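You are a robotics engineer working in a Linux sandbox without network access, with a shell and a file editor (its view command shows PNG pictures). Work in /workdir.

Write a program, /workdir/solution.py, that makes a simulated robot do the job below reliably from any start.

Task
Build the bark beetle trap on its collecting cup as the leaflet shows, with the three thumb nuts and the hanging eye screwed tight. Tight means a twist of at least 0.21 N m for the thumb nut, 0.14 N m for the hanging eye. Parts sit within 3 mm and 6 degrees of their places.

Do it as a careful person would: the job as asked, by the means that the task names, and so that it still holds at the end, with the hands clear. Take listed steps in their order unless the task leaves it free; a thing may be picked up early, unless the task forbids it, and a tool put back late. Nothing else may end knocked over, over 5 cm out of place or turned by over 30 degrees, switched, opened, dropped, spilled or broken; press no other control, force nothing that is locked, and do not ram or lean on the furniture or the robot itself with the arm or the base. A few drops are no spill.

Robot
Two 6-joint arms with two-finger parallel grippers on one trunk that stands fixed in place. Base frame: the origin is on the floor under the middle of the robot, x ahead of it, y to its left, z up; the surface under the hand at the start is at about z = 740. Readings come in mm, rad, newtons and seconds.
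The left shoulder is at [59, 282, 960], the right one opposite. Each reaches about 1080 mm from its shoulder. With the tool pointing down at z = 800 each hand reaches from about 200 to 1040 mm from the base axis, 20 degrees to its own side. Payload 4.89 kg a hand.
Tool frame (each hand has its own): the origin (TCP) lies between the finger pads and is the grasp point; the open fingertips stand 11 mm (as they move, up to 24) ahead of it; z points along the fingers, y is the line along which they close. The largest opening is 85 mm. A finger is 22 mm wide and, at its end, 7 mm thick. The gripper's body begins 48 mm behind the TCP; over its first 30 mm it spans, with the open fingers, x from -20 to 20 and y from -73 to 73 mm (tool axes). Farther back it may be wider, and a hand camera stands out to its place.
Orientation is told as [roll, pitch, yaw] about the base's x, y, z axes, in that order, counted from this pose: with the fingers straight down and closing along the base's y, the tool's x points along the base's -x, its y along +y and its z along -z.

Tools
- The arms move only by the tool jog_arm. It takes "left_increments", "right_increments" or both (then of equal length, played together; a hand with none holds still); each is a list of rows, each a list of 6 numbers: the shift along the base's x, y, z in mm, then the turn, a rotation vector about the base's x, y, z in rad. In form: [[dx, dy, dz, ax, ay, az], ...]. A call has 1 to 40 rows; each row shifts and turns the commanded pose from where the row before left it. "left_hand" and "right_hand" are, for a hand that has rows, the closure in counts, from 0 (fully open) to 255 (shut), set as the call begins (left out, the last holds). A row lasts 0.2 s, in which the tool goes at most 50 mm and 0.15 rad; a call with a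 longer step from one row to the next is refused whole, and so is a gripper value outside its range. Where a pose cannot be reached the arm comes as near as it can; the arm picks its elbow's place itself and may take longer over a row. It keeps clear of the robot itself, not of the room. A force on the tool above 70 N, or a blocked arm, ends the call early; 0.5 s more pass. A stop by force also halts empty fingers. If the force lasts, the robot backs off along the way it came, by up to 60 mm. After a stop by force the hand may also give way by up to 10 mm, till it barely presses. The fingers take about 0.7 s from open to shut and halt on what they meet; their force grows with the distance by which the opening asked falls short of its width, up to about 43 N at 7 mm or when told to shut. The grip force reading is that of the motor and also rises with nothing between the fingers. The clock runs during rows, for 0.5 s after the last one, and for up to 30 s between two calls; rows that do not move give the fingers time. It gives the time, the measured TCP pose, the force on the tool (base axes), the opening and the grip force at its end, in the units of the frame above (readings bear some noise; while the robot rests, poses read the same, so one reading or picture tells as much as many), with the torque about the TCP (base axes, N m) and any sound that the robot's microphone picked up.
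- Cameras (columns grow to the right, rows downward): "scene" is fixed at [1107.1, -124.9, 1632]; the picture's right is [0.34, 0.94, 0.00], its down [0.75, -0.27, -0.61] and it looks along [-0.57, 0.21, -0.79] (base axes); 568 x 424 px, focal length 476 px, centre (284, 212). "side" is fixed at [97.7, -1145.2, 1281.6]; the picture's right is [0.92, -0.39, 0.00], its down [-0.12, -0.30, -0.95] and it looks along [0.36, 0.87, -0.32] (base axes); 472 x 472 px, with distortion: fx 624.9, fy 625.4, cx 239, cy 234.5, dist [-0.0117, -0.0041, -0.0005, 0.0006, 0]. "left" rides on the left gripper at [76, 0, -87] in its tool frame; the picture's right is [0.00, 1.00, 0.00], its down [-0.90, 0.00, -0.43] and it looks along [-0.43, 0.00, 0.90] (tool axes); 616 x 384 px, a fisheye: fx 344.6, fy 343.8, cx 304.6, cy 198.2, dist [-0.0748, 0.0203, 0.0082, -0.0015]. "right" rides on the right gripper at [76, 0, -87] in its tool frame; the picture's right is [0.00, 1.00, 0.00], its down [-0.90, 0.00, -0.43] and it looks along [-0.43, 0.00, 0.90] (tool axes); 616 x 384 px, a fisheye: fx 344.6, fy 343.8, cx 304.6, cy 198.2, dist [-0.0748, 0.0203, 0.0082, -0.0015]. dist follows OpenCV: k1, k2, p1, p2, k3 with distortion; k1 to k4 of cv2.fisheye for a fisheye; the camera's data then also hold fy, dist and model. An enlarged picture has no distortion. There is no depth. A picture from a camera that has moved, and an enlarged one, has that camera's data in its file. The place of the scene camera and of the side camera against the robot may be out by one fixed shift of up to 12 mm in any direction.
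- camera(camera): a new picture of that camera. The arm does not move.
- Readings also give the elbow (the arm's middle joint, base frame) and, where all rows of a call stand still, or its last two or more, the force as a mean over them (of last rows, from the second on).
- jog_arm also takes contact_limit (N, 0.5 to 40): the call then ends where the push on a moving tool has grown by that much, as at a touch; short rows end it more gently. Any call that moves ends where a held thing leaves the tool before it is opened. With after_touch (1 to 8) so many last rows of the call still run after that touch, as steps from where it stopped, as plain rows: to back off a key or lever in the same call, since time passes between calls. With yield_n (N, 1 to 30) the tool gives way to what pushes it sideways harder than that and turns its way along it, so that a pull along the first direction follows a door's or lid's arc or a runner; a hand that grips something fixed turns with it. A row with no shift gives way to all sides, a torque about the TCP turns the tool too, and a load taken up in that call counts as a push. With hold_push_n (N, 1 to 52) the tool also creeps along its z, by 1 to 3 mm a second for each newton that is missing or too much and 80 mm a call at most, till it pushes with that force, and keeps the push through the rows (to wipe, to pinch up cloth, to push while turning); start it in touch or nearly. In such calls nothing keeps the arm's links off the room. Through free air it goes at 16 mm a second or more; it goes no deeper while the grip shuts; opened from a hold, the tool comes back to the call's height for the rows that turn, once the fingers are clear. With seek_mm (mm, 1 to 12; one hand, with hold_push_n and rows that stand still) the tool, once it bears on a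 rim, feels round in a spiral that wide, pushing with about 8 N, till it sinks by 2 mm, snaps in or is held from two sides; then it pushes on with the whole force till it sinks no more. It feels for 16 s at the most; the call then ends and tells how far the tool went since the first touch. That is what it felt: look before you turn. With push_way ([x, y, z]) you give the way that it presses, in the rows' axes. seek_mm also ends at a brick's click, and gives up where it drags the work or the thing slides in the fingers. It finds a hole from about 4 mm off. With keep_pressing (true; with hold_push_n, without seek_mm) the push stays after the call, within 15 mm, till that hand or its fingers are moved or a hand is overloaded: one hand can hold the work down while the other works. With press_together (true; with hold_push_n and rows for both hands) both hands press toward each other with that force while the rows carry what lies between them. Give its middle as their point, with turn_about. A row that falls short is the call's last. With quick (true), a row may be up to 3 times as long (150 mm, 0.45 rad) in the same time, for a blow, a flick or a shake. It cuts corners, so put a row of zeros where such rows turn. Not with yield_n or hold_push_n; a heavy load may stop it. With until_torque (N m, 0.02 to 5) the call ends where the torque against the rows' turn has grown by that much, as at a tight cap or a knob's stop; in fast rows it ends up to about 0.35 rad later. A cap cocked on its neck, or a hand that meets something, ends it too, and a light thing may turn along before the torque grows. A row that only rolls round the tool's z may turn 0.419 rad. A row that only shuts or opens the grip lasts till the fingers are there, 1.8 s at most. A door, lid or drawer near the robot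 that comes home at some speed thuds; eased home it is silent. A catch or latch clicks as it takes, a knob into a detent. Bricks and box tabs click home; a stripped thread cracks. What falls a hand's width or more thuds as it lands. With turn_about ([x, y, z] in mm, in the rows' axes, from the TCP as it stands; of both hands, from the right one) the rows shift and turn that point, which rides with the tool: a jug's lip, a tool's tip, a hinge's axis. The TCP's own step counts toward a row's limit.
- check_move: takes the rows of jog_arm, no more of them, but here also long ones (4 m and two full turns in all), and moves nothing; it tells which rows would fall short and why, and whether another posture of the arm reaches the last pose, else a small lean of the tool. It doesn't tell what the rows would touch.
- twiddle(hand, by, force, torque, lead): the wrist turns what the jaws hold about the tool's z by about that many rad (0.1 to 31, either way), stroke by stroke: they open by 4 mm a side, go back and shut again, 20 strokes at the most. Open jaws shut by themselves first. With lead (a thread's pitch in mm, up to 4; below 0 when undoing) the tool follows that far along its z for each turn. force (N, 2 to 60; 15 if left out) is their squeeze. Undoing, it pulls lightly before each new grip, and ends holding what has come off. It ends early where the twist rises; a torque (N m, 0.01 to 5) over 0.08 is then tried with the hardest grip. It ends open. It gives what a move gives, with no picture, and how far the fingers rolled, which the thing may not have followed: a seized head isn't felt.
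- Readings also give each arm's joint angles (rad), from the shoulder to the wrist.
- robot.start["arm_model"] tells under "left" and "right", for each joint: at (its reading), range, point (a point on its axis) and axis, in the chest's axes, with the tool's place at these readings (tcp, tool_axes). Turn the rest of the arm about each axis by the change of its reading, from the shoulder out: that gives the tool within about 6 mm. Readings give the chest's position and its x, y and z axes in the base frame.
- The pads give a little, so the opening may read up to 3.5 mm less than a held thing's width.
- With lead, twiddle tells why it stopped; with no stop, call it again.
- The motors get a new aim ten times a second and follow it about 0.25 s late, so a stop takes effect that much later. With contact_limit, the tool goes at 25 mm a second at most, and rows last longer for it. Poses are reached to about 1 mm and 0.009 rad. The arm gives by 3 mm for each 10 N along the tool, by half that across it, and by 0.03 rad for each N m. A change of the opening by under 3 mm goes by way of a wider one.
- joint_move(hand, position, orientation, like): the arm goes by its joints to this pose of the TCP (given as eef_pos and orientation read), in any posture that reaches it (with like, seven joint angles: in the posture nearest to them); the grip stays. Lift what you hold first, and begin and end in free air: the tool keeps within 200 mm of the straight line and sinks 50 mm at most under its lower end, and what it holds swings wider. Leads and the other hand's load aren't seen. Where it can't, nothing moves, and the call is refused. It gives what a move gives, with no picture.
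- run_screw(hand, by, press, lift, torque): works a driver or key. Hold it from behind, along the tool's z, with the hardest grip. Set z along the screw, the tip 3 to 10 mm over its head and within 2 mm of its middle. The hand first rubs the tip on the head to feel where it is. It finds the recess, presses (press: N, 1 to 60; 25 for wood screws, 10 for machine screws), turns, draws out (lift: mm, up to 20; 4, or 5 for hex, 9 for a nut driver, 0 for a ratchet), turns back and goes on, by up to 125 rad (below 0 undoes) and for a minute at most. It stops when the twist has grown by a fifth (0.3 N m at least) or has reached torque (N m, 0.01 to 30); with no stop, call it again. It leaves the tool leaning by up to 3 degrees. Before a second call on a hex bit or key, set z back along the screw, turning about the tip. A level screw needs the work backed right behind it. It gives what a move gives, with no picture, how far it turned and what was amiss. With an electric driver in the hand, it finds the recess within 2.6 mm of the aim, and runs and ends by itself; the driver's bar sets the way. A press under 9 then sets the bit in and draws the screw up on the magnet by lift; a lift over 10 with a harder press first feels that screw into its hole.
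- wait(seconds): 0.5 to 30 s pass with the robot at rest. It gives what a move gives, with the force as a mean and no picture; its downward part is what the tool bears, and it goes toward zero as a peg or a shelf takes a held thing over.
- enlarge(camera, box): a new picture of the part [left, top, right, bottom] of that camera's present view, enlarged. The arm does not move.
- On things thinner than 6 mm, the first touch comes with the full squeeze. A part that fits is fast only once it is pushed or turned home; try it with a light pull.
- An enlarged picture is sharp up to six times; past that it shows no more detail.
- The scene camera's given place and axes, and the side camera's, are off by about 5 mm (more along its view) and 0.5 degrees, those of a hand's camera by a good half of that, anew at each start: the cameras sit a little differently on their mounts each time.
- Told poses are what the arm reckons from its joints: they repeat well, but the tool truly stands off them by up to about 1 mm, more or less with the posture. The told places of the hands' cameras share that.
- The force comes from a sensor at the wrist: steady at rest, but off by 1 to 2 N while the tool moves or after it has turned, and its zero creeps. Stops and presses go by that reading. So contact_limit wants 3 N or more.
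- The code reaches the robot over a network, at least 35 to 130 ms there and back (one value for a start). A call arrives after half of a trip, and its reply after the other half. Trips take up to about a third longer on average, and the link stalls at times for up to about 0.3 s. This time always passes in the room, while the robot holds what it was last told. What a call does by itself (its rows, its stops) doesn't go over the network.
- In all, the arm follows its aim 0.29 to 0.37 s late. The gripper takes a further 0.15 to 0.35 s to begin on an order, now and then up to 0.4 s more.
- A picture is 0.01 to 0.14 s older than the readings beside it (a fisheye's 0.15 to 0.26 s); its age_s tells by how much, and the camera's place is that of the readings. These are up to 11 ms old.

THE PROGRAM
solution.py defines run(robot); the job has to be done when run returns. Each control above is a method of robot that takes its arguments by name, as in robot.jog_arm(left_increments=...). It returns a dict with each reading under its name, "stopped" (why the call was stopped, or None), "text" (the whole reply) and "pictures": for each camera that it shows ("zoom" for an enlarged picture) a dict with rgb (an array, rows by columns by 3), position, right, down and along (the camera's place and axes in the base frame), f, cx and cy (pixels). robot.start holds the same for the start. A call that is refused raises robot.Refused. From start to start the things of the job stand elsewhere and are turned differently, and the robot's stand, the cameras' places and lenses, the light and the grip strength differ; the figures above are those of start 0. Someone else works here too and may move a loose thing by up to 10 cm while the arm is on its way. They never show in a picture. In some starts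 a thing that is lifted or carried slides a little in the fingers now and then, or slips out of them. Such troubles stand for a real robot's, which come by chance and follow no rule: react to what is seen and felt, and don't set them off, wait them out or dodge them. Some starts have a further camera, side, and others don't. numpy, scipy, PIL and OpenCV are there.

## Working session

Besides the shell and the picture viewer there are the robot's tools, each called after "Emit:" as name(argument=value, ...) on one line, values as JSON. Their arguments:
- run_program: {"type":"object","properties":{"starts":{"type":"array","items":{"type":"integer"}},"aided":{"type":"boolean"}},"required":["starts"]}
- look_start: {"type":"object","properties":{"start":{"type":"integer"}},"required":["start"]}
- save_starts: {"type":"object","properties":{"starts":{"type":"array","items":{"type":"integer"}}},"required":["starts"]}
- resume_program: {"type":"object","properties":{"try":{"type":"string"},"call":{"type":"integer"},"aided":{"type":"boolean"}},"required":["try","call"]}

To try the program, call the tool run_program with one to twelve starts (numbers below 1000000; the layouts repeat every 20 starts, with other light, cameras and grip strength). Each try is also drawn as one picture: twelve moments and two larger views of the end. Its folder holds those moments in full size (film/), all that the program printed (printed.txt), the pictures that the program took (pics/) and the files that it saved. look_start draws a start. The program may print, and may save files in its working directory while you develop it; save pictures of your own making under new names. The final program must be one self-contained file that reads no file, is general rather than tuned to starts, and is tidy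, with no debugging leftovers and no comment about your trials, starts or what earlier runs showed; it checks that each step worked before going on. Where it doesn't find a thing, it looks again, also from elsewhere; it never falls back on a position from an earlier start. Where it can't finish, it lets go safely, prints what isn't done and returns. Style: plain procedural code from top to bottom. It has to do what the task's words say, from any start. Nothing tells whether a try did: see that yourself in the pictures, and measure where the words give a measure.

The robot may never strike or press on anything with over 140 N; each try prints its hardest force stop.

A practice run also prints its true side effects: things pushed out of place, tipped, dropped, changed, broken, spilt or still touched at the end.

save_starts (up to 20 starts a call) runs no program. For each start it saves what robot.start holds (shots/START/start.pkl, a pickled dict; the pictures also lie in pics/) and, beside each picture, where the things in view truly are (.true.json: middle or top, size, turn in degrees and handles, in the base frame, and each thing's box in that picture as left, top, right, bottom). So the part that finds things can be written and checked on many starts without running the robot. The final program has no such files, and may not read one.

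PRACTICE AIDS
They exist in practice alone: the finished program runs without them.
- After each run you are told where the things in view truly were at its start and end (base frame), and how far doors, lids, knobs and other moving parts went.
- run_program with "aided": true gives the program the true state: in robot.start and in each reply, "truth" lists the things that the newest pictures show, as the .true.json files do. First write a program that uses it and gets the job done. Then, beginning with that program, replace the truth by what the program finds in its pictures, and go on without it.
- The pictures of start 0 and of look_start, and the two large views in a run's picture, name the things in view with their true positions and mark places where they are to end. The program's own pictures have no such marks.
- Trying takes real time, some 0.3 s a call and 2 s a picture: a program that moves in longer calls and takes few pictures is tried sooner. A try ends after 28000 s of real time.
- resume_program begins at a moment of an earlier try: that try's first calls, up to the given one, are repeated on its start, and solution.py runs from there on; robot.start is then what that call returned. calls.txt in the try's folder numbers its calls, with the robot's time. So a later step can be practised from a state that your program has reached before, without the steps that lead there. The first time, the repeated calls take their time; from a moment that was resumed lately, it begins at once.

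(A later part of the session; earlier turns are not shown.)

```bash
cd /workdir && cat src/d_survey.py src/e_arm.py
```

```text
# ---------------------------------------------------------------- finding the parts on the table

MAP_CORNER = np.array([250.0, -580.0])
MAP_CELL = 1.25
MAP_SIZE = (680, 1024)
COUNT = {"cup": 1, "roof": 1, "funnel": 3, "sieve": 1, "holder": 1, "short": 6, "long": 3, "vial": 1,
         "nut": 3, "eye": 1}
LARGE = ("cup", "roof", "funnel", "sieve", "holder")
ROLLING = ("short", "long", "vial")
SMALL = ROLLING + ("nut", "eye")
SYMMETRY = {"cup": THIRD, "roof": THIRD, "funnel": THIRD, "holder": THIRD, "eye": np.pi}
LOW = 7
EDGE_LEVEL = {"cup": 56, "roof": LOW, "funnel": 56, "sieve": LOW, "holder": LOW, "short": 42, "long": 56,
              "vial": 42, "nut": 20, "eye": 20}
# The least and the greatest red, green and blue of a part, as shares of its strongest colour.
TINT = {"short": ((0.8, 0.83, 0.66), (1, 1, 1)), "long": ((0.97, 0.42, 0), (1, 0.8, 0.58)),
        "vial": ((0.97, 0, 0), (1, 0.92, 0.6)), "nut": ((0.85, 0.62, 0), (1, 1, 0.75)),
        "eye": ((0.78, 0.8, 0.76), (1, 1, 1)), "funnel": ((0, 0, 0), (1, 1, 1)),
        "cup": ((0.7, 0.6, 0.35), (1, 1, 1)), "sieve": ((0.7, 0.75, 0.65), (1, 1, 1)),
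        "roof": ((0, 0.97, 0), (0.9, 1, 0.95)), "holder": ((0, 0, 0), (1, 1, 1))}


def map_points(cells, z):
    cells = np.asarray(cells, float).reshape(-1, 2)
    return np.c_[MAP_CORNER + MAP_CELL * cells, np.full(len(cells), z)]


def map_cells(points):
    cells = np.rint((np.asarray(points)[..., :2] - MAP_CORNER) / MAP_CELL).astype(int)
    return tuple(np.clip(cells, 0, np.array(MAP_SIZE) - 1).T)


def top_view(views, z):
    """The views merged on the level z, steep and sharp ones counting most: colours and edge directions."""
    coarse = (MAP_SIZE[0] // 8, MAP_SIZE[1] // 8)
    points = map_points(np.indices(coarse).transpose(1, 2, 0) * 8 + 3.5, z)
    total = np.full((*MAP_SIZE, 6), 1e-6, np.float32)
    for view in views:
        steep = in_sight(view, points) * unit(camera_of(view)[:3, 3] - points)[:, 2] ** 10
        steep = cv2.erode(steep.reshape(coarse).astype(np.float32), np.ones((3, 3)))
        steep = np.maximum(steep - 0.03, 0) * (view.lens["f"] / 350) ** 2
        left, top, width, height = cv2.boundingRect(np.uint8(steep > 0))
        if width:
            part, size = np.s_[top:top + height, left:left + width], (8 * width, 8 * height)
            spots = cv2.resize(project(view, points).reshape(*coarse, 2).astype(np.float32)[part], size)
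            flat = cv2.remap(view.rgb, spots, None, cv2.INTER_LINEAR, borderMode=cv2.BORDER_REPLICATE)
            layers = np.dstack([flat, direction_field(flat), np.ones(size[::-1], np.float32)])
            total[8 * top:8 * (top + height), 8 * left:8 * (left + width)] += (
                layers * cv2.resize(steep[part], size)[..., None])
    total /= total[..., 5:] + 1e-3
    return SimpleNamespace(colour=np.int16(total[..., :3]), field=total[..., 3:5].copy(),
                           warmth=np.log((total[..., 0] + 3) / (total[..., 2] + 3)))


def resting_poses(kind, fallen, xy, floor, angle_step):
    """The poses that a part can have, standing or fallen, with its middle over xy."""
    if kind in (*LARGE, "nut") or not fallen:
        return spins(pose((*xy, floor)), angle_step, SYMMETRY.get(kind, angle_step))
    poses = []
    for lean in (np.pi / 2, 1.78)[:1 + (kind == "eye")]:
        rest = pose(turn=(0, lean, 0)) @ yawed(np.pi / 2 * (kind == "eye")) @ up(-HEIGHT[kind] / 2)
        lowest = min(apply(rest, (0, 0, z))[2] - radius * np.sin(lean)
                     for _, _, radius, *ends in SHAPES[kind].drums for z in ends)
        headings = spins(pose((*xy, floor - lowest)), angle_step, np.pi * (1 if kind in ROLLING else 2))
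        poses += [heading @ rest for heading in headings]
    return poses


def floor_at(point):
    return TABLE + TRAY_FLOOR * job.trays[map_cells(point)]


def rough_pose(view, kind, fallen, xy, reach):
    """The resting pose within reach of xy that suits the picture best."""
    guesses = resting_poses(kind, fallen, xy, floor_at(xy), 0.035 if kind in LARGE else 0.12)
    frame = search(view, SHAPES[kind], guesses, reach)[1]
    if fallen and kind == "vial":
        cap = shape(drums=[(0, 0, 10.0, 29.0, 39.0)])
        return min(frame, end_for_end(kind, frame), key=lambda option: tint_of(view, cap, option)[1])
    return frame


def collar_scores(view, trials, grain):
    """How well the picture shows a funnel's collar, for each trial shift and turn of its mouth."""
    angles = np.linspace(0, 2 * np.pi, 36, endpoint=False)
    turns = Rotation.from_rotvec(-trials[:, 3:]).as_matrix()
    outward = np.c_[np.cos(angles), np.sin(angles), 0 * angles] @ turns
    shrink = max(1, int(round(grain * pixels_per_mm(view, trials[0, :3]))))
    scores = np.zeros(len(trials))
    for depth in (0.0, 17.0):
        points = trials[:, None, :3] + 55.0 * outward - depth * turns[:, None, 2]
        seen = (depth == 0) | (((camera_of(view)[:3, 3] - points) * outward).sum(2) > 0)
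        spots = project(view, points.reshape(-1, 3)).reshape(len(trials), -1, 2)
        x, y = unit(np.roll(spots, 1, 1) - np.roll(spots, -1, 1)).transpose(2, 0, 1)
        expected = np.dstack([y * y - x * x, -2 * x * y])
        expected -= expected.mean(1, keepdims=True)  # So that straight edges count for nothing.
        field = cv2.remap(shrunk_field(view, shrink), np.float32((spots + 0.5) / shrink - 0.5), None, cv2.INTER_LINEAR)
        scores += (seen * ((field * expected).sum(2) - 0.2)).mean(1)
    return scores


def tumbled_funnel(views, xy):
    """The pose of a funnel that leans any way near xy: many trial poses are narrowed down on ever finer pictures."""
    random = np.random.default_rng(0)
    trials = (*xy, TABLE + 62, 0, 0, 0) + random.uniform(-1, 1, (12000, 6)) * (40, 40, 18, 1.0, 1.0, 0)
    for grain in (6.0, 5.0, 4.0, 3.0, 2.4, 1.8, 1.4, 1.0, 0.7):
        trials[:, 2] = np.maximum(trials[:, 2], TABLE + 50)
        best = trials[np.argsort(-sum(collar_scores(view, trials, grain) for view in views))[:100]]
        scatter = grain * random.normal(size=(2000, 6)) * (0.5, 0.5, 1.2, 0.02, 0.02, 0)
        trials = np.vstack([best, np.repeat(best, 20, axis=0) + scatter])
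    guesses = spins(pose(best[0, :3], best[0, 3:]) @ up(-HEIGHT["funnel"]), 0.04, THIRD)
    return max(guesses, key=lambda guess: sum(search(view, SHAPES["funnel"], [guess], 2.0, 1.0)[0] for view in views))


def likely_spots(top, kind, fallen, level):
    """Where the top view looks like the part at that level, the likeliest spot first."""
    if kind == "funnel" and fallen:
        brightness = cv2.blur(np.log(np.float32(top.colour.max(2)) + 20), (9, 9))
        response = cv2.GaussianBlur(cv2.morphologyEx(brightness, cv2.MORPH_BLACKHAT, np.ones((101, 101))), (0, 0), 16)
    elif kind == "eye" and not fallen:
        # It has no steady outline in merged views, but its colour lies between wood and tray.
        neutral = sum(cv2.blur(top.warmth * ground, (301, 301)) / (cv2.blur(np.float32(ground), (301, 301)) + 0.01)
                      for ground in (job.wood, job.trays)) / 2
        grey = cv2.morphologyEx(-np.maximum(np.abs(top.warmth - neutral), 0.1), cv2.MORPH_OPEN, np.ones((7, 7)))
        response = 2 * cv2.GaussianBlur(cv2.morphologyEx(grey, cv2.MORPH_TOPHAT, np.ones((31, 31))), (0, 0), 5.2)
        response *= cv2.blur(np.float32(job.wood | job.trays), (55, 55)) > 0.5
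    else:
        response = np.zeros(MAP_SIZE, np.float32)
        angle_step = 0.06 if kind == "holder" else np.pi / 14 if fallen else np.pi
        for frame in resting_poses(kind, fallen, (0, 0), 0, angle_step):
            points, directions = outline(SHAPES[kind], apply(inverse(frame), (0, 0, 2000)), 1.0)
            points, directions = apply(frame, points), directions @ frame[:3, :3].T
            keep = (np.abs(points[:, 2] - level) < 10) & (np.abs(directions[:, 2]) < 0.9)
            normals = unit(np.c_[directions[keep, 0], -directions[keep, 1]])
            response = np.maximum(response, edge_response(top.field, points[keep, 1::-1] / MAP_CELL, normals))
    peaks = np.argwhere((response == cv2.dilate(response, np.ones((15, 15)))) & (response > 0.15))
    return map_points(peaks[np.argsort(-response[tuple(peaks.T)])], 0)[:, :2]


def tint_of(view, form, frame):
    """The colour of the well-lit pixels inside the form's outline, as shares of its strongest channel."""
    mask = np.zeros(view.rgb.shape[:2], np.uint8)
    spots = edges_in_view(view, form, frame, 2.0)[1]
    if len(spots) < 3:
        return np.ones(3)
    cv2.fillConvexPoly(mask, cv2.convexHull(np.int32(np.rint(0.85 * spots + 0.15 * spots.mean(0)))), 1)
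    colours = view.rgb[mask > 0].astype(float)
    merit = np.where(colours.max(1) < 248, colours.max(1), -colours.sum(1))
    colour = np.median(colours[merit >= np.median(merit)], axis=0) + 1.0
    return colour / colour.max()


def tint_agreement(kind, tint):
    return float(np.exp(-np.sum((tint - np.clip(tint, *TINT[kind])) ** 2) / 0.1 ** 2))


def times_in_vain(part):
    """How often such a part has been sought at this place in vain."""
    return sum(other.kind == part.kind and np.linalg.norm(middle_of(other) - middle_of(part)) < 20
               for other in job.not_there)


def behind_a_rod(view, point):
    point, eye = apply(inverse(job.cup.frame), [point, camera_of(view)[:3, 3]])
    return hidden_by(shape(solids=at_rods(10.0, 0.0, ROD_TOP)), point[None], eye)[0]


def judge(views, kind, fallen, xy):
    """Scores a part at a spot by its whole outline and its colour in the best views."""
    middle = np.array([*xy, TABLE + HEIGHT[kind] / 2])
    around = middle + min(RADIUS[kind] + 8, 55) * np.array([(1, 0, 0), (-1, 0, 0), (0, 1, 0), (0, -1, 0)])

    def weight(view):
        return unit(camera_of(view)[:3, 3] - middle)[2] ** 5 * view.lens["f"] ** 1.5

    views = [view for view in sorted(views, key=weight, reverse=True)[:14]
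             if in_sight(view, around).all() and not (kind in SMALL and behind_a_rod(view, middle))]
    part = SimpleNamespace(kind=kind, frame=pose(middle), score=0.0)
    if not views:
        return part
    if kind == "funnel" and fallen:
        part.frame = tumbled_funnel(views[:4], xy)
    else:
        part.frame = rough_pose(views[0], kind, fallen, xy, 10.0)
    weights, scores, tints = [], [], []
    for view in views[:3]:
        if max(scores, default=1) > 0.3:
            score, frame = search(view, SHAPES[kind], [part.frame], 4.0 if kind in SMALL else 6.0)
            weights.append(weight(view))
            scores.append(score)
            tints.append(tint_of(view, SHAPES[kind], frame))
    doubts = times_in_vain(part) + fallen + int((lies(part) or kind == "eye") and job.rims[map_cells(middle_of(part))])
    tint = np.average(tints, axis=0, weights=weights)
    part.score = np.average(scores, weights=weights) * tint_agreement(kind, tint) * 0.8 ** doubts
    return part


def largest_patches(mask, least_area):
    mask = cv2.morphologyEx(np.uint8(mask), cv2.MORPH_OPEN, np.ones((5, 5)))
    contours = cv2.findContours(mask, cv2.RETR_EXTERNAL, cv2.CHAIN_APPROX_SIMPLE)[0]
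    return [contour for contour in contours if cv2.contourArea(contour) * MAP_CELL ** 2 > least_area]


def filled(polygon):
    return cv2.fillPoly(np.zeros(MAP_SIZE, np.uint8), [np.int32(polygon)], 1) > 0


def grown(mask, distance):
    return cv2.distanceTransform(np.uint8(~mask), cv2.DIST_L2, 5) * MAP_CELL <= distance


def find_trays(colour):
    blue = (colour[..., 2] - colour[..., 0]) * (colour[..., 2] > 1.15 * colour[..., 0]) * (colour[..., 2] > 0.97 * colour[..., 1])
    trays = np.zeros(MAP_SIZE, bool)
    for patch in map(filled, largest_patches(blue > 15, 15000)):
        pieces = largest_patches(patch & (blue > 0.5 * np.percentile(blue[patch], 95)), 1500)
        if pieces:
            trays |= filled(cv2.boxPoints(cv2.minAreaRect(np.vstack(pieces))))
    return trays


def find_leaflet(clutter):
    """The pose of the leaflet's lower edge: a long line with the bare table before it and print behind it."""
    printed = (~job.wood & ~job.trays) * np.minimum(8 * cv2.blur(clutter, (25, 25)), 1)
    wood, printed = (cv2.resize(np.float32(layer), None, fx=0.25, fy=0.25, interpolation=cv2.INTER_AREA)
                     for layer in (job.wood, printed))
    x, y = (np.indices((91, 91)) - 45) * 4 * MAP_CELL
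    best = (0.3, None)
    for angle in np.arange(-0.8, 0.8, 0.025):
        ahead, aside = x * np.cos(angle) + y * np.sin(angle), y * np.cos(angle) - x * np.sin(angle)
        before, behind = (np.float32((abs(aside) < 205) & (abs(ahead - at) < abs(at))) for at in (-8, 15))
        response = cv2.filter2D(wood, -1, before / before.sum()) * cv2.filter2D(printed, -1, behind / behind.sum())
        if response.max() > best[0]:
            cell = np.array(np.unravel_index(response.argmax(), response.shape)) * 4 + 1.5
            best = (response.max(), pose(map_points(cell, TABLE)[0], (0, 0, angle)))
    return best[1]


def map_table(views):
    """Maps the table, its bare spots, the trays and the leaflet."""
    top = top_view(views, TABLE + LOW)
    clutter = np.linalg.norm(top.field, axis=2)
    warmth = top.warmth * (np.abs(top.colour[..., 0] - 1.45 * top.colour[..., 1]) < 0.37 * top.colour[..., 1])
    job.wood = warmth > 0.55 * np.percentile(warmth, 92)
    job.trays = find_trays(top.colour)
    job.rims = grown(job.trays, 6) & grown(~job.trays, 6)
    patches = largest_patches(job.wood | grown(job.trays, 6), 50000)
    if not patches:
        raise Setback("the table cannot be made out")
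    job.table = filled(cv2.convexHull(np.vstack(patches)))
    job.bare = ~grown(~(job.table & (job.wood | job.trays)) | job.rims | (clutter > 0.3), 18)
    job.leaflet = find_leaflet(clutter)
    job.fixtures = map_points(np.argwhere(job.trays & grown(~job.trays, MAP_CELL))[::3], TABLE + 12)
    if job.leaflet is not None:
        sheet = [(0.45 * z, y, z) for z in range(10, 280, 15) for y in range(-225, 226, 15)]
        job.fixtures = np.vstack([job.fixtures, apply(job.leaflet, sheet)])


def taken(xy, kind=None):
    """Whether the spot is off the table, or belongs to the leaflet or to a known part. A funnel may lie on low parts."""
    if job.leaflet is not None:
        ahead, aside, _ = apply(inverse(job.leaflet), (*xy, TABLE))
        if ahead > 0 and abs(aside) < 215 + ahead / 2:
            return True
    for part in job.parts + job.fitted:
        if np.abs(part.frame[:2, 3] - xy).max() < 90 and (kind != "funnel" or part.kind in ("cup", "funnel")):
            core = {"cup": 60, "funnel": 45, "holder": 20, "roof": 84, "sieve": 44}.get(part.kind, RADIUS[part.kind] + 7)
            discs = [(0, 0, share * HEIGHT[part.kind], core) for share in (0.2, 0.5, 0.8)]
            if SYMMETRY.get(part.kind) == THIRD:
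                discs += [(share * x, share * y, 0, 14) for x, y in ROD_XY for share in (0.4, 0.6, 0.8, 1)]
            discs = np.array(discs)
            if (np.linalg.norm(apply(part.frame, discs[:, :3])[:, :2] - xy, axis=1) < discs[:, 3]).any():
                return True
    return not job.table[map_cells(xy)]


def missing(kinds):
    return [kind for kind in kinds if sum(part.kind == kind for part in job.parts + job.fitted) < COUNT[kind]]


def recognise(views, kinds, enough=0.3):
    """Adds the missing parts of these kinds that the views show to the known ones."""
    tops = {level: top_view(views, TABLE + level) for level in {LOW} | {EDGE_LEVEL[kind] for kind in missing(kinds)}}
    for group in (LARGE[:1], LARGE[1:], SMALL[:-1], SMALL[-1:]):
        candidates = []
        for kind in missing(kind for kind in group if kind in kinds):
            may_have_fallen = kind in ROLLING or kind in job.last_seen and kind in ("funnel", "eye")
            for fallen in (False, True)[:1 + may_have_fallen]:
                level = LOW if fallen else EDGE_LEVEL[kind]
                spots = [xy for xy in likely_spots(tops[level], kind, fallen, level)[:200] if not taken(xy, kind)]
                spare = 4 if kind in LARGE or fallen and kind not in job.last_seen else 20
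                candidates += [judge(views, kind, fallen, xy) for xy in spots[:COUNT[kind] + spare]]
        for part in sorted(candidates, key=lambda part: -part.score):
            if part.score > enough and missing([part.kind]) and not taken(middle_of(part)[:2], part.kind):
                job.parts.append(part)
                job.cup = part if part.kind == "cup" else job.cup


# ---------------------------------------------------------------- the arms' reach and room

DOWN = np.diag([-1.0, 1.0, -1.0, 1.0])
TRAVEL_Z = TABLE + 345.0
UPPER_ARM, FOREARM = 425.0, 392.0


def tool_pose(position, yaw=0.0, pitch=0.0):
    return pose(position, (0, 0, yaw)) @ pose(turn=(0, pitch, 0)) @ DOWN


def arm_posture(hand, tool):
    """The links (start, end, radius) and the wrist's roll for a tool pose, and whether the arm reaches it."""
    axis = tool[:3, 2]
    wrist = tool[:3, 3] - 242.0 * axis
    span = wrist - job.base[hand]
    heading = np.arctan2(span[1], span[0]) + SIDE[hand] * np.arcsin(min(1.0, 134.0 / np.hypot(*span[:2])))
    ahead = np.array([np.cos(heading), np.sin(heading), 0.0])
    left = np.array([-ahead[1], ahead[0], 0.0])
    forward = unit(np.cross(axis, left))
    knuckle = wrist - 100.0 * forward
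    forearm_end = knuckle + SIDE[hand] * 127.0 * left
    out, rise = (forearm_end - job.base[hand]) @ ahead, forearm_end[2] - job.base[hand][2]
    stretch = np.hypot(out, rise)
    cosine = (stretch ** 2 + FOREARM ** 2 - UPPER_ARM ** 2) / (2 * stretch * FOREARM)
    slope = np.arctan2(rise, out) - np.arccos(np.clip(cosine, -1, 1))
    elbow = forearm_end - FOREARM * (np.cos(slope) * ahead + (0, 0, np.sin(slope)))
    roll = np.arctan2(tool[:3, 1] @ forward, -tool[:3, 0] @ forward)
    links = [(wrist + 10 * forward, knuckle - 10 * forward, 44.0), (knuckle, forearm_end + SIDE[hand] * 20 * left, 46.0),
             (forearm_end + 22 * unit(forearm_end - elbow), elbow, 52.0)]
    crowds = np.hypot(*(wrist - job.base[OTHER[hand]])[:2]) < 330
    return SimpleNamespace(links=links, roll=roll, reaches=170 < out and stretch < 806 and abs(roll) < 2.9 and not crowds)


def reachable(hand, tool):
    """Whether the arm reaches the pose, coming straight down from its travel height."""
    return all(arm_posture(hand, frame).reaches for frame in (tool, at_height(tool, max(TRAVEL_Z, tool[2, 3]))))


def within_reach(hand, tool):
    """The pose, shifted towards the shoulder as far as is needed to reach it."""
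    inward = unit(job.base[hand][:2] - tool[:2, 3])
    poses = (pose((*distance * inward, 0)) @ tool for distance in range(0, 400, 10))
    return next((frame for frame in poses if reachable(hand, frame)), tool)


def nearer_hand(point):
    return "left" if point[1] > 0 else "right"


def clearance(hand, tool, opening, points):
    """The least distance from the hand and the arm to the points and, but for the fingertips, to the table."""
    half, tip = opening / 2, fingertip(opening)
    boxes = [((-11, half, tip - 38), (11, half + 7, tip)), ((-8, half, tip - 38), (8, half + 13, tip - 6)),
             ((-18, half, -48), (18, half + 32, tip - 38)), ((-18, half, -48), (18, min(half + 48, 73), tip - 55)),
             ((-20, 0, -95), (20, min(64 + half / 3, 73), -47)), ((65, 0, -115), (99, 15, -77)),
             ((0, 0, -123), (70, 6, -95)), ((-56, 0, -120), (0, 15, -77))]
    links = arm_posture(hand, tool).links
    corners = [(x, y, high[2]) for low, high in boxes[2:] for x in (low[0], high[0]) for y in (-high[1], high[1])]
    arm_bottom = min(min(start[2], end[2]) - radius for start, end, radius in links)
    local = apply(inverse(tool), points)
    local[:, 1] = np.abs(local[:, 1])
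    local = local[np.abs(local[:, :2]).max(1) < 130]
    gaps = [np.linalg.norm(local - np.clip(local, low, high), axis=1) for low, high in boxes]
    gaps.append(np.hypot(np.maximum(np.hypot(local[:, 0], local[:, 1]) - 41, 0), np.maximum(local[:, 2] + 94, 0)))
    tall = points[points[:, 2] > arm_bottom - 15]
    for start, end, radius in links:
        share = np.clip((tall - start) @ (end - start) / ((end - start) ** 2).sum(), 0, 1)
        gaps.append(np.linalg.norm(tall - start - np.outer(share, end - start), axis=1) - radius)
    gaps.append(np.r_[apply(tool, corners)[:, 2], arm_bottom - 20] - TABLE - 12)
    return float(np.concatenate(gaps).min())


def skin(drums, spacing=7.0):
    """Points on the walls of drums (x, y, r, bottom, top)."""
    points = []
    for x, y, radius, bottom, top in drums:
        angles = np.linspace(0, 2 * np.pi, max(6, int(2 * np.pi * radius / spacing)), endpoint=False)
        for z in np.arange(top, bottom - 0.1, -1.5 * spacing):
            points.append(np.c_[x + radius * np.cos(angles), y + radius * np.sin(angles), z + 0 * angles])
    return np.vstack(points)


SKINS = {kind: skin([(0, 0, RADIUS[kind], 0, HEIGHT[kind])], 5.0) for kind in ROLLING + ("nut", "eye")}
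SKINS.update(
    cup=skin(SHAPES["cup"].solids + at_rods(3.0, ROD_TOP, ROD_TOP) + [(0, 0, 46.3, 20, 60)]),
    funnel=skin([(0, 0, 55, 42, 56)] + at_rods(10.5, 56, 56)),
    holder=skin([(0, 0, 14.6, 0, 22)] + at_rods(10.5, PLATE, PLATE)),
    roof=skin([(0, 0, 84, 3, 3), (0, 0, 12.8, 16, STUD_TOP)]),
    sieve=skin([(0, 0, 44, 4, 4), (0, 0, 7, 4, 24)]))


def obstacles(ignored=None):
    return np.vstack([job.fixtures] + [apply(part.frame, SKINS[part.kind])
                                       for part in job.parts + job.fitted if part is not ignored])


# ---------------------------------------------------------------- moving

REST = [0.0] * 6


def tool_now(hand):
    turn = Rotation.from_euler("xyz", job.reading[hand + "_orientation"]).as_rotvec()
    return pose(job.reading[hand + "_eef_pos"], turn) @ DOWN


def wrist_roll(hand):
    return -SIDE[hand] * job.reading[hand + "_joint angles"][-1]


def twist_felt(hand):
    """The torque against a tightening roll, less what the sensor drifts as the wrist rolls."""
    return job.reading[hand + "_moment"][2] - np.polyval(job.drift[hand], wrist_roll(hand))


def drift_ahead(hand, angle):
    """How the torque reading will drift in a roll by this angle."""
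    drift = np.polyval(job.drift[hand], wrist_roll(hand) + np.linspace(0, angle, 12))
    return drift - drift[0]


def closure(opening):
    return int(np.clip(round(255 * (1 - opening / 85.0)), 0, 255))


def rows_to(hand, target, stride):
    """Rows from the commanded pose to the target that roll the wrist the way its joint allows."""
    start = job.aim[hand]
    roll = arm_posture(hand, target).roll - arm_posture(hand, start).roll
    swing = step_between(start, target @ yawed(-roll))
    count = int(max(np.linalg.norm(swing[:3]) / stride, (np.linalg.norm(swing[3:]) + abs(roll)) / 0.145)) + 1
    shares = np.cumsum([0, 0.3, 0.7] + [1] * (count - 2) + [0.7, 0.3] if count > 2 else [0] + [1] * count) / count
    poses = [stepped(start, share * swing) @ yawed(share * roll) for share in shares]
    return [step_between(a, b).tolist() for a, b in zip(poses, poses[1:])]


def play(hand, rows, opening=None, **options):
    """Plays rows and keeps track of the commanded pose; tells whether they ran to their end."""
    if opening is not None:
        options[hand + "_hand"] = closure(opening)
    for first in range(0, len(rows), 40):
        poses = [job.aim[hand]]
        for row in rows[first:first + 40]:
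            poses += [stepped(poses[-1], share * np.array(row)) for share in np.linspace(0.1, 1, 10)]
        job.reading = job.robot.jog_arm(**{hand + "_increments": rows[first:first + 40]}, **options)
        now = tool_now(hand)
        misses = [np.linalg.norm((frame - now)[:3] * (70, 70, 70, 1)) for frame in poses]
        if job.reading["stopped"] or misses[-1] > 5:
            job.aim[hand] = poses[np.argmin(misses)] if min(misses) < 2 else now
            return False
        job.aim[hand] = poses[-1]
    return True


def move(hand, target, stride=45.0, **options):
    support = job.reading[hand + "_ft_force"][2]
    for _ in range(3):
        if play(hand, rows_to(hand, target, stride) + [REST], **options):
            return
        if job.reading["stopped"] or job.reading[hand + "_ft_force"][2] > support + 10:
            break
    raise Setback(f"the {hand} arm did not get where it was sent ({job.reading['stopped'] or 'it fell short'})")


def feel_towards(hand, target, limit=6.0, stride=5.0):
    """Moves slowly and stops at a touch; tells whether the way was free."""
    return play(hand, rows_to(hand, target, stride) + [REST], contact_limit=limit)


def set_fingers(hand, opening):
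    play(hand, [REST], opening=opening)


def rise(hand):
    """Lifts the hand and what it holds over everything on the table."""
    lift = TRAVEL_Z - job.aim[hand][2, 3]
    if job.held and job.held.hand == hand:
        lift = max(lift, TABLE + ROD_TOP + 20 - apply(job.aim[hand] @ job.held.hold, SKINS[job.held.kind])[:, 2].min())
    if lift > 2:
        move(hand, up(lift) @ job.aim[hand], 35.0)


def park(hand):
    rest = tool_pose((470, SIDE[hand] * 500, TRAVEL_Z + 15))
    if apart(job.aim[hand], rest) > 5:
        rise(hand)
        move(hand, rest)


def travel(hand, target, **options):
    """Goes to the target over everything on the table, with the other arm out of the way."""
    if SIDE[hand] * (target[1, 3] - job.aim[OTHER[hand]][1, 3]) < 450:
        park(OTHER[hand])
    above = at_height(target, max(TRAVEL_Z, target[2, 3]))
    rise(hand)
    move(hand, above, **options)
    if target[2, 3] < above[2, 3] - 0.5:
        move(hand, target, 35.0)


def look(hand, points=None, margin=0.0):
    """A picture from the hand's camera; with points, an enlarged one that shows them."""
    tool, opening = tool_now(hand), job.reading[hand + "_opening"]
    if points is None:
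        return make_view(job.robot.camera(camera=hand)["pictures"][hand], hand, tool, opening)
    lens = job.lens[hand]
    local = apply(inverse(tool @ job.mount[hand]), points)
    spots = np.vstack([pixels(lens, local + (shift, shift, 0)) for shift in (-margin, margin)])
    size = np.array(lens["rgb"].shape[1::-1])
    half = np.minimum(max(np.ptp(spots, axis=0).max() / 2, size[0] / 12), size / 2)
    middle = np.clip((spots.min(0) + spots.max(0)) / 2, half, size - half)
    box = [int(value) for value in (*(middle - half), *(middle + half))]
    return make_view(job.robot.enlarge(camera=hand, box=box)["pictures"]["zoom"], hand, tool, opening)


def begin(robot):
    start = robot.start
    job.robot, job.reading = robot, start
    job.aim = {hand: tool_now(hand) for hand in HANDS}
    job.base = {hand: np.add(start["chest position"], start["arm_model"][hand]["point"][0]) for hand in HANDS}
    job.lens, job.mount = start["pictures"], {}
    for hand in HANDS:
        camera = np.eye(4)
        camera[:3] = np.column_stack([job.lens[hand][key] for key in ("right", "down", "along", "position")])
        job.mount[hand] = inverse(job.aim[hand]) @ camera
    job.parts, job.fitted, job.not_there = [], [], []
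    job.last_seen, job.drift = {}, {}
    job.cup = job.held = None
    job.surveys = 0


def look_down(hand):
    """A whole and an enlarged picture of the table under the hand."""
    return [look(hand), look(hand, apply(job.aim[hand], [(-10, 0, 300)]), 140)]


def survey_views():
    """Flies both hands over the table and looks down at each stop; each survey has other stops."""
    shift = ((0, 0), (-50, 50), (-20, -50), (-80, 0))[job.surveys % 4]
    job.surveys += 1
    views = []
    for hand in HANDS:
        rise(hand)
    stops = [(490, 0, 0.25), (650, 0, 0.22), (770, 0, -0.05), (770, 240, -0.05), (650, 240, 0.22), (490, 240, 0.25)]
    for x, y, pitch in stops:
        targets = {hand: tool_pose((x + shift[0], y + shift[1] - 105 + SIDE[hand] * 240, TRAVEL_Z), 0, pitch)
                   for hand in HANDS}
        for hand in sorted(HANDS, key=lambda hand: SIDE[hand] * (job.aim[hand] - targets[hand])[1, 3]):
            move(hand, targets[hand], opening=85)
        for hand in HANDS:
            views += look_down(hand)
    return views


def views_round(spot):
    hand, views = nearer_hand(spot), []
    for ahead, aside in ((10, -40), (90, 40)):
        travel(hand, within_reach(hand, tool_pose((spot[0] + ahead, spot[1] + aside, TRAVEL_Z), 0, 0.2)), opening=85)
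        views += look_down(hand)
    return views


def look_for(kinds):
    """Looks for missing parts: round the spot where one was last seen, then all over the table afresh."""
    views = []
    for kind in missing(kinds):
        if kind in job.last_seen:
            views += views_round(job.last_seen[kind])
            recognise(views, [kind], 0.41)
    if missing(kinds):
        views += survey_views()
        job.parts = [part for part in job.parts if part is job.cup]
        recognise(views, COUNT)
```

```bash
cd /workdir && cat src/f_plan.py
```

```text
# ---------------------------------------------------------------- choosing grips

# The width between the pads, and the height of the fingertips over the part's underside.
GRIP = {"sieve": (14.0, 8.0), "funnel": (4.0, 44.5), "short": (16.0, 24.0), "long": (16.0, 32.0),
        "holder": (29.3, 8.0), "vial": (20.0, 24.0), "roof": (25.6, 18.0), "nut": (28.0, 7.5),
        "eye": (9.0, 18.0), "cup": (5.5, 46.0)}
# Parts that are held off their axis: how far from it, and at which angles from a rod.
OFF_AXIS = {"funnel": (53.6, np.radians(range(40, 81, 4))), "cup": (52.0, np.radians(range(50, 71, 2)))}
# How far over its seat a part may be let go, where the hand has no room to follow it down.
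SLIDE = {"short": 80, "sieve": 40, "funnel": 80}
FINGER_ROOM = 12.0
# Angles between the hand and a part's axis: for one that stands, one that is to be stood up and one that stays lying.
UPRIGHT_TILTS = (0.0, 0.15, -0.15, 0.3, -0.3, 0.45, -0.45, 0.6, -0.6)
RIGHTING_TILTS = (0.8, -0.8, 1.0, -1.0, 0.65, -0.65)
CROSS_TILTS = (1.57, -1.57, 1.35, -1.35, 1.8, -1.8, 1.1, -1.1, 2.05, -2.05)


def width_in(kind, grip):
    """How wide a part is between the pads in this grip."""
    if abs(grip[2, 1]) > 0.8:
        return HEIGHT[kind]
    return 2 * RADIUS[kind] if kind == "eye" and abs(grip[0, 1]) > 0.8 else GRIP[kind][0]


def grips(part, tilt):
    """The distinct poses of the tool in the part's frame, leaning by tilt about the line between the pads."""
    kind, height = part.kind, GRIP[part.kind][1]
    if kind in OFF_AXIS:
        radius, angles = OFF_AXIS[kind]
        spots = [yawed(angle) @ pose((radius, 0, 0), (0, 0, side * np.pi / 2)) for angle in angles for side in (-1, 1)]
    elif kind in ("holder", "roof"):
        spots = spins(np.eye(4), THIRD / 8, THIRD)
    else:
        spots = [yawed(np.pi / 2 * (kind == "eye" and lies(part)))]
    height += abs(tilt) * (-6 if kind in ("short", "long") else 3 if lies(part) else 5)
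    tips = [spot @ pose((0, 0, height), (0, tilt, 0)) for spot in spots]
    if kind in ROLLING and tilt in CROSS_TILTS:
        by_the_ends = pose((0, 0, HEIGHT[kind] / 2), (np.pi / 2, 0, 0)) @ pose(turn=(0, tilt, 0))
        tips += [by_the_ends @ pose((aside, 0, 0)) for aside in (0, -5, 5)]
    depth = max(0.0, 6.5 - 11 * abs(np.cos(tilt)))
    return [tip @ DOWN @ up(depth - fingertip(width_in(kind, tip))) for tip in tips]


def near_obstacles(frame, ignored=None):
    points = obstacles(ignored)
    if ignored is job.cup:
        points = np.vstack([points, apply(frame, SKINS["cup"][SKINS["cup"][:, 2] > HEIGHT["cup"]])])
    return points[np.linalg.norm(points[:, :2] - frame[:2, 3], axis=1) < 200 + 1.5 * (points[:, 2] - TABLE)]


def pose_cost(hand, tool, opening, points):
    """How awkward the pose is, for want of room and by the wrist's roll; infinite if it is impossible."""
    if tool[2, 2] > -0.5 or not reachable(hand, tool):
        return np.inf
    gap = clearance(hand, tool, opening, points)
    return np.inf if gap < 1.5 else 6 / min(gap, 15) + 0.05 * arm_posture(hand, tool).roll ** 2


def drawn_back(tool, distance):
    """The tool's pose, drawn up by the distance in the plane of its pads."""
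    return pose(distance * unit((0, 0, 1) - tool[2, 1] * tool[:3, 1])) @ tool


def run_up(part):
    """How far before their grip the fingertips are still clear of the part."""
    return 32.0 if lies(part) else SKINS[part.kind][:, 2].max() - GRIP[part.kind][1] + 8


def hover_pose(part, tool):
    """Where the open hand looks at the part from, before it goes on to this pose."""
    return at_height(drawn_back(tool, 45), max(TABLE + 110, tool[2, 3] + max(45, 1.2 * run_up(part))))


def best_pickup(hand, part, grip, points):
    """The cheapest pose of the tool that gives this grip on a resting part: its cost, itself and the part's pose."""
    width = width_in(part.kind, grip)
    frames = [(frame, 0.0) for frame in spins(part.frame, np.pi if lies(part) else SYMMETRY.get(part.kind, np.pi / 18))]
    if part.kind in ("short", "long") and lies(part):
        frames += [(end_for_end(part.kind, frame), 0.0) for frame, _ in frames]
    if part.kind == "eye" and stands(part):
        # A hand that leans sideways tips the eye with it as it shuts.
        frames += [(frame @ pose((0, 0, 29), (lean, 0, 0)) @ up(-29), 3.0) for frame, _ in frames for lean in (-0.2, 0.2)]
    options = []
    for frame, cost in frames:
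        tips = apply(frame @ grip, [(x, y * (width / 2 + 13), fingertip(width)) for x in (-11, 11) for y in (-1, 1)])
        lift = max(0.0, floor_at(middle_of(part)) + 1.5 - tips[:, 2].min())
        tool = up(lift) @ frame @ grip
        turn = np.linalg.norm(step_between(job.aim[hand], tool)[3:]) * (apart(job.aim[hand], tool) < 30)
        options.append((cost + pose_cost(hand, tool, width + FINGER_ROOM, points) + 0.5 * turn + 0.3 * lift, tool, frame))
    for cost, tool, frame in sorted(options, key=lambda option: option[0]):
        if cost == np.inf or pose_cost(hand, hover_pose(part, tool), 85, points) < np.inf:
            return cost, tool, frame
    return np.inf, tool, frame


def best_delivery(hand, part, target, grip, points):
    """The cheapest of the part's equal poses at the target, with its cost and the height that it is let go at."""
    kind, best = part.kind, (np.inf, target, 0.0)
    opening = width_in(kind, grip) + FINGER_ROOM
    step = np.pi if lean_of(target) > 1.2 else THIRD if SYMMETRY.get(kind) == THIRD else np.pi / 12
    for height in range(0, SLIDE.get(kind, 1) if apart(target, job.cup.frame) < 80 else 1, 4):
        if 0.02 * height + 0.4 < best[0]:
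            for frame in spins(target, step):
                cost = pose_cost(hand, up(height) @ frame @ grip, opening, points) + 0.02 * height
                best = min(best, (cost, frame, height), key=lambda option: option[0])
    return best


def plan_transfer(part, target, tilts=UPRIGHT_TILTS):
    """The best hand and grip to take the part from where it is to the target; the cost is infinite if there is none."""
    here, there = near_obstacles(part.frame, part), near_obstacles(target, part)
    best = SimpleNamespace(cost=np.inf)
    if lies(part):
        tilts = CROSS_TILTS if lean_of(target) > 1.2 else RIGHTING_TILTS
    for rank, tilt in enumerate(tilts):
        for hand in HANDS:
            for grip in grips(part, tilt):
                cost = 0.6 * ((rank + 1) // 2) + 0.4 * (SIDE[hand] * (part.frame - job.cup.frame)[1, 3] < 0)
                cost += best_pickup(hand, part, grip, here)[0]
                if cost + 0.4 < best.cost:
                    cost += best_delivery(hand, part, target, grip, there)[0]
                    if cost < best.cost:
                        best = SimpleNamespace(cost=cost, part=part, hand=hand, grip=grip)
        if rank % 2 == 0 and best.cost < 3.5 + 0.3 * rank:
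            break
    return best


def free_places(kind, onward):
    """Bare spots for a part to stand on, clear of the trap and of the other parts, the best first."""
    bulk = max(0.0, RADIUS[kind] - 18)
    spots = map_points(8 * np.argwhere(~grown(~job.bare, bulk)[::8, ::8]), TABLE)[:, :2]
    spots = spots[[not taken(xy) for xy in spots]]
    others = np.vstack([apply(other.frame, SKINS[other.kind]) for other in job.parts])
    room = KDTree(np.vstack([others, job.fixtures[job.fixtures[:, 2] > TABLE + 20]])[:, :2]).query(spots)[0] - bulk
    from_trap = KDTree([job.cup.frame[:2, 3], onward[:2, 3]]).query(spots)[0] - bulk
    costs = 200 / np.clip(room, 1, 70) + from_trap / 300 + spots[:, 0] / 300
    places = []
    for index in np.argsort(costs):
        place = pose((*spots[index], floor_at(spots[index])))
        if room[index] > 30 and from_trap[index] > 160 and all(apart(place, other) > 40 for other in places):
            places.append(place)
    return places[:15]


def handy_cup_place():
    """The nearest place from which the hands can work upright over the rods, and the small parts in the way to it."""
    seats = [(0.0, 0.0)] + ROD_XY
    needs = {hand: np.zeros(4) for hand in HANDS}
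    others = [part for part in job.parts if part is not job.cup]
    for part in others:
        hand = nearer_hand((part.frame - job.cup.frame)[:3, 3] - (0, 60, 0))
        needs[hand] += (0, 20, 20, 20) if part.kind in ("short", "long", "nut") else (60, 0, 0, 0)
    start, radii = apply(job.cup.frame, at_rods(0.0, places=seats)), np.array([52, 15, 15, 15])
    room = cv2.distanceTransform(np.uint8(job.table & ~job.trays), cv2.DIST_L2, 5) * MAP_CELL
    best = (np.inf, job.cup.frame, [])
    for shift in sorted(((x, y, 0) for x in range(-180, 1, 10) for y in range(-100, 101, 10)), key=np.linalg.norm):
        cost = 35 * any(shift) + np.linalg.norm(shift)
        cost += sum(need * (not reachable(hand, tool_pose(seat + shift + (8, 0, 0))))
                    for hand in HANDS for need, seat in zip(needs[hand], start))
        if cost < best[0]:
            path = start + np.linspace(0, 1, 12)[:, None, None] * shift
            margins = (room[map_cells(path)].T - radii).min(1)
            in_the_way = []
            for part in others:
                gaps = np.linalg.norm((path - middle_of(part))[..., :2], axis=2) - radii - RADIUS[part.kind]
                if gaps.min() < min(10, gaps[0].min() - 1) or gaps[-1].min() < min(25, gaps[0].min() - 1):
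                    in_the_way.append(part)
            cost += sum(np.inf if part.kind in LARGE else 50 for part in in_the_way)
            if cost < best[0] and margins.min() > min(6, margins[0] - 1.5):
                best = (cost, pose(shift) @ job.cup.frame, in_the_way)
    return best[1:]
```

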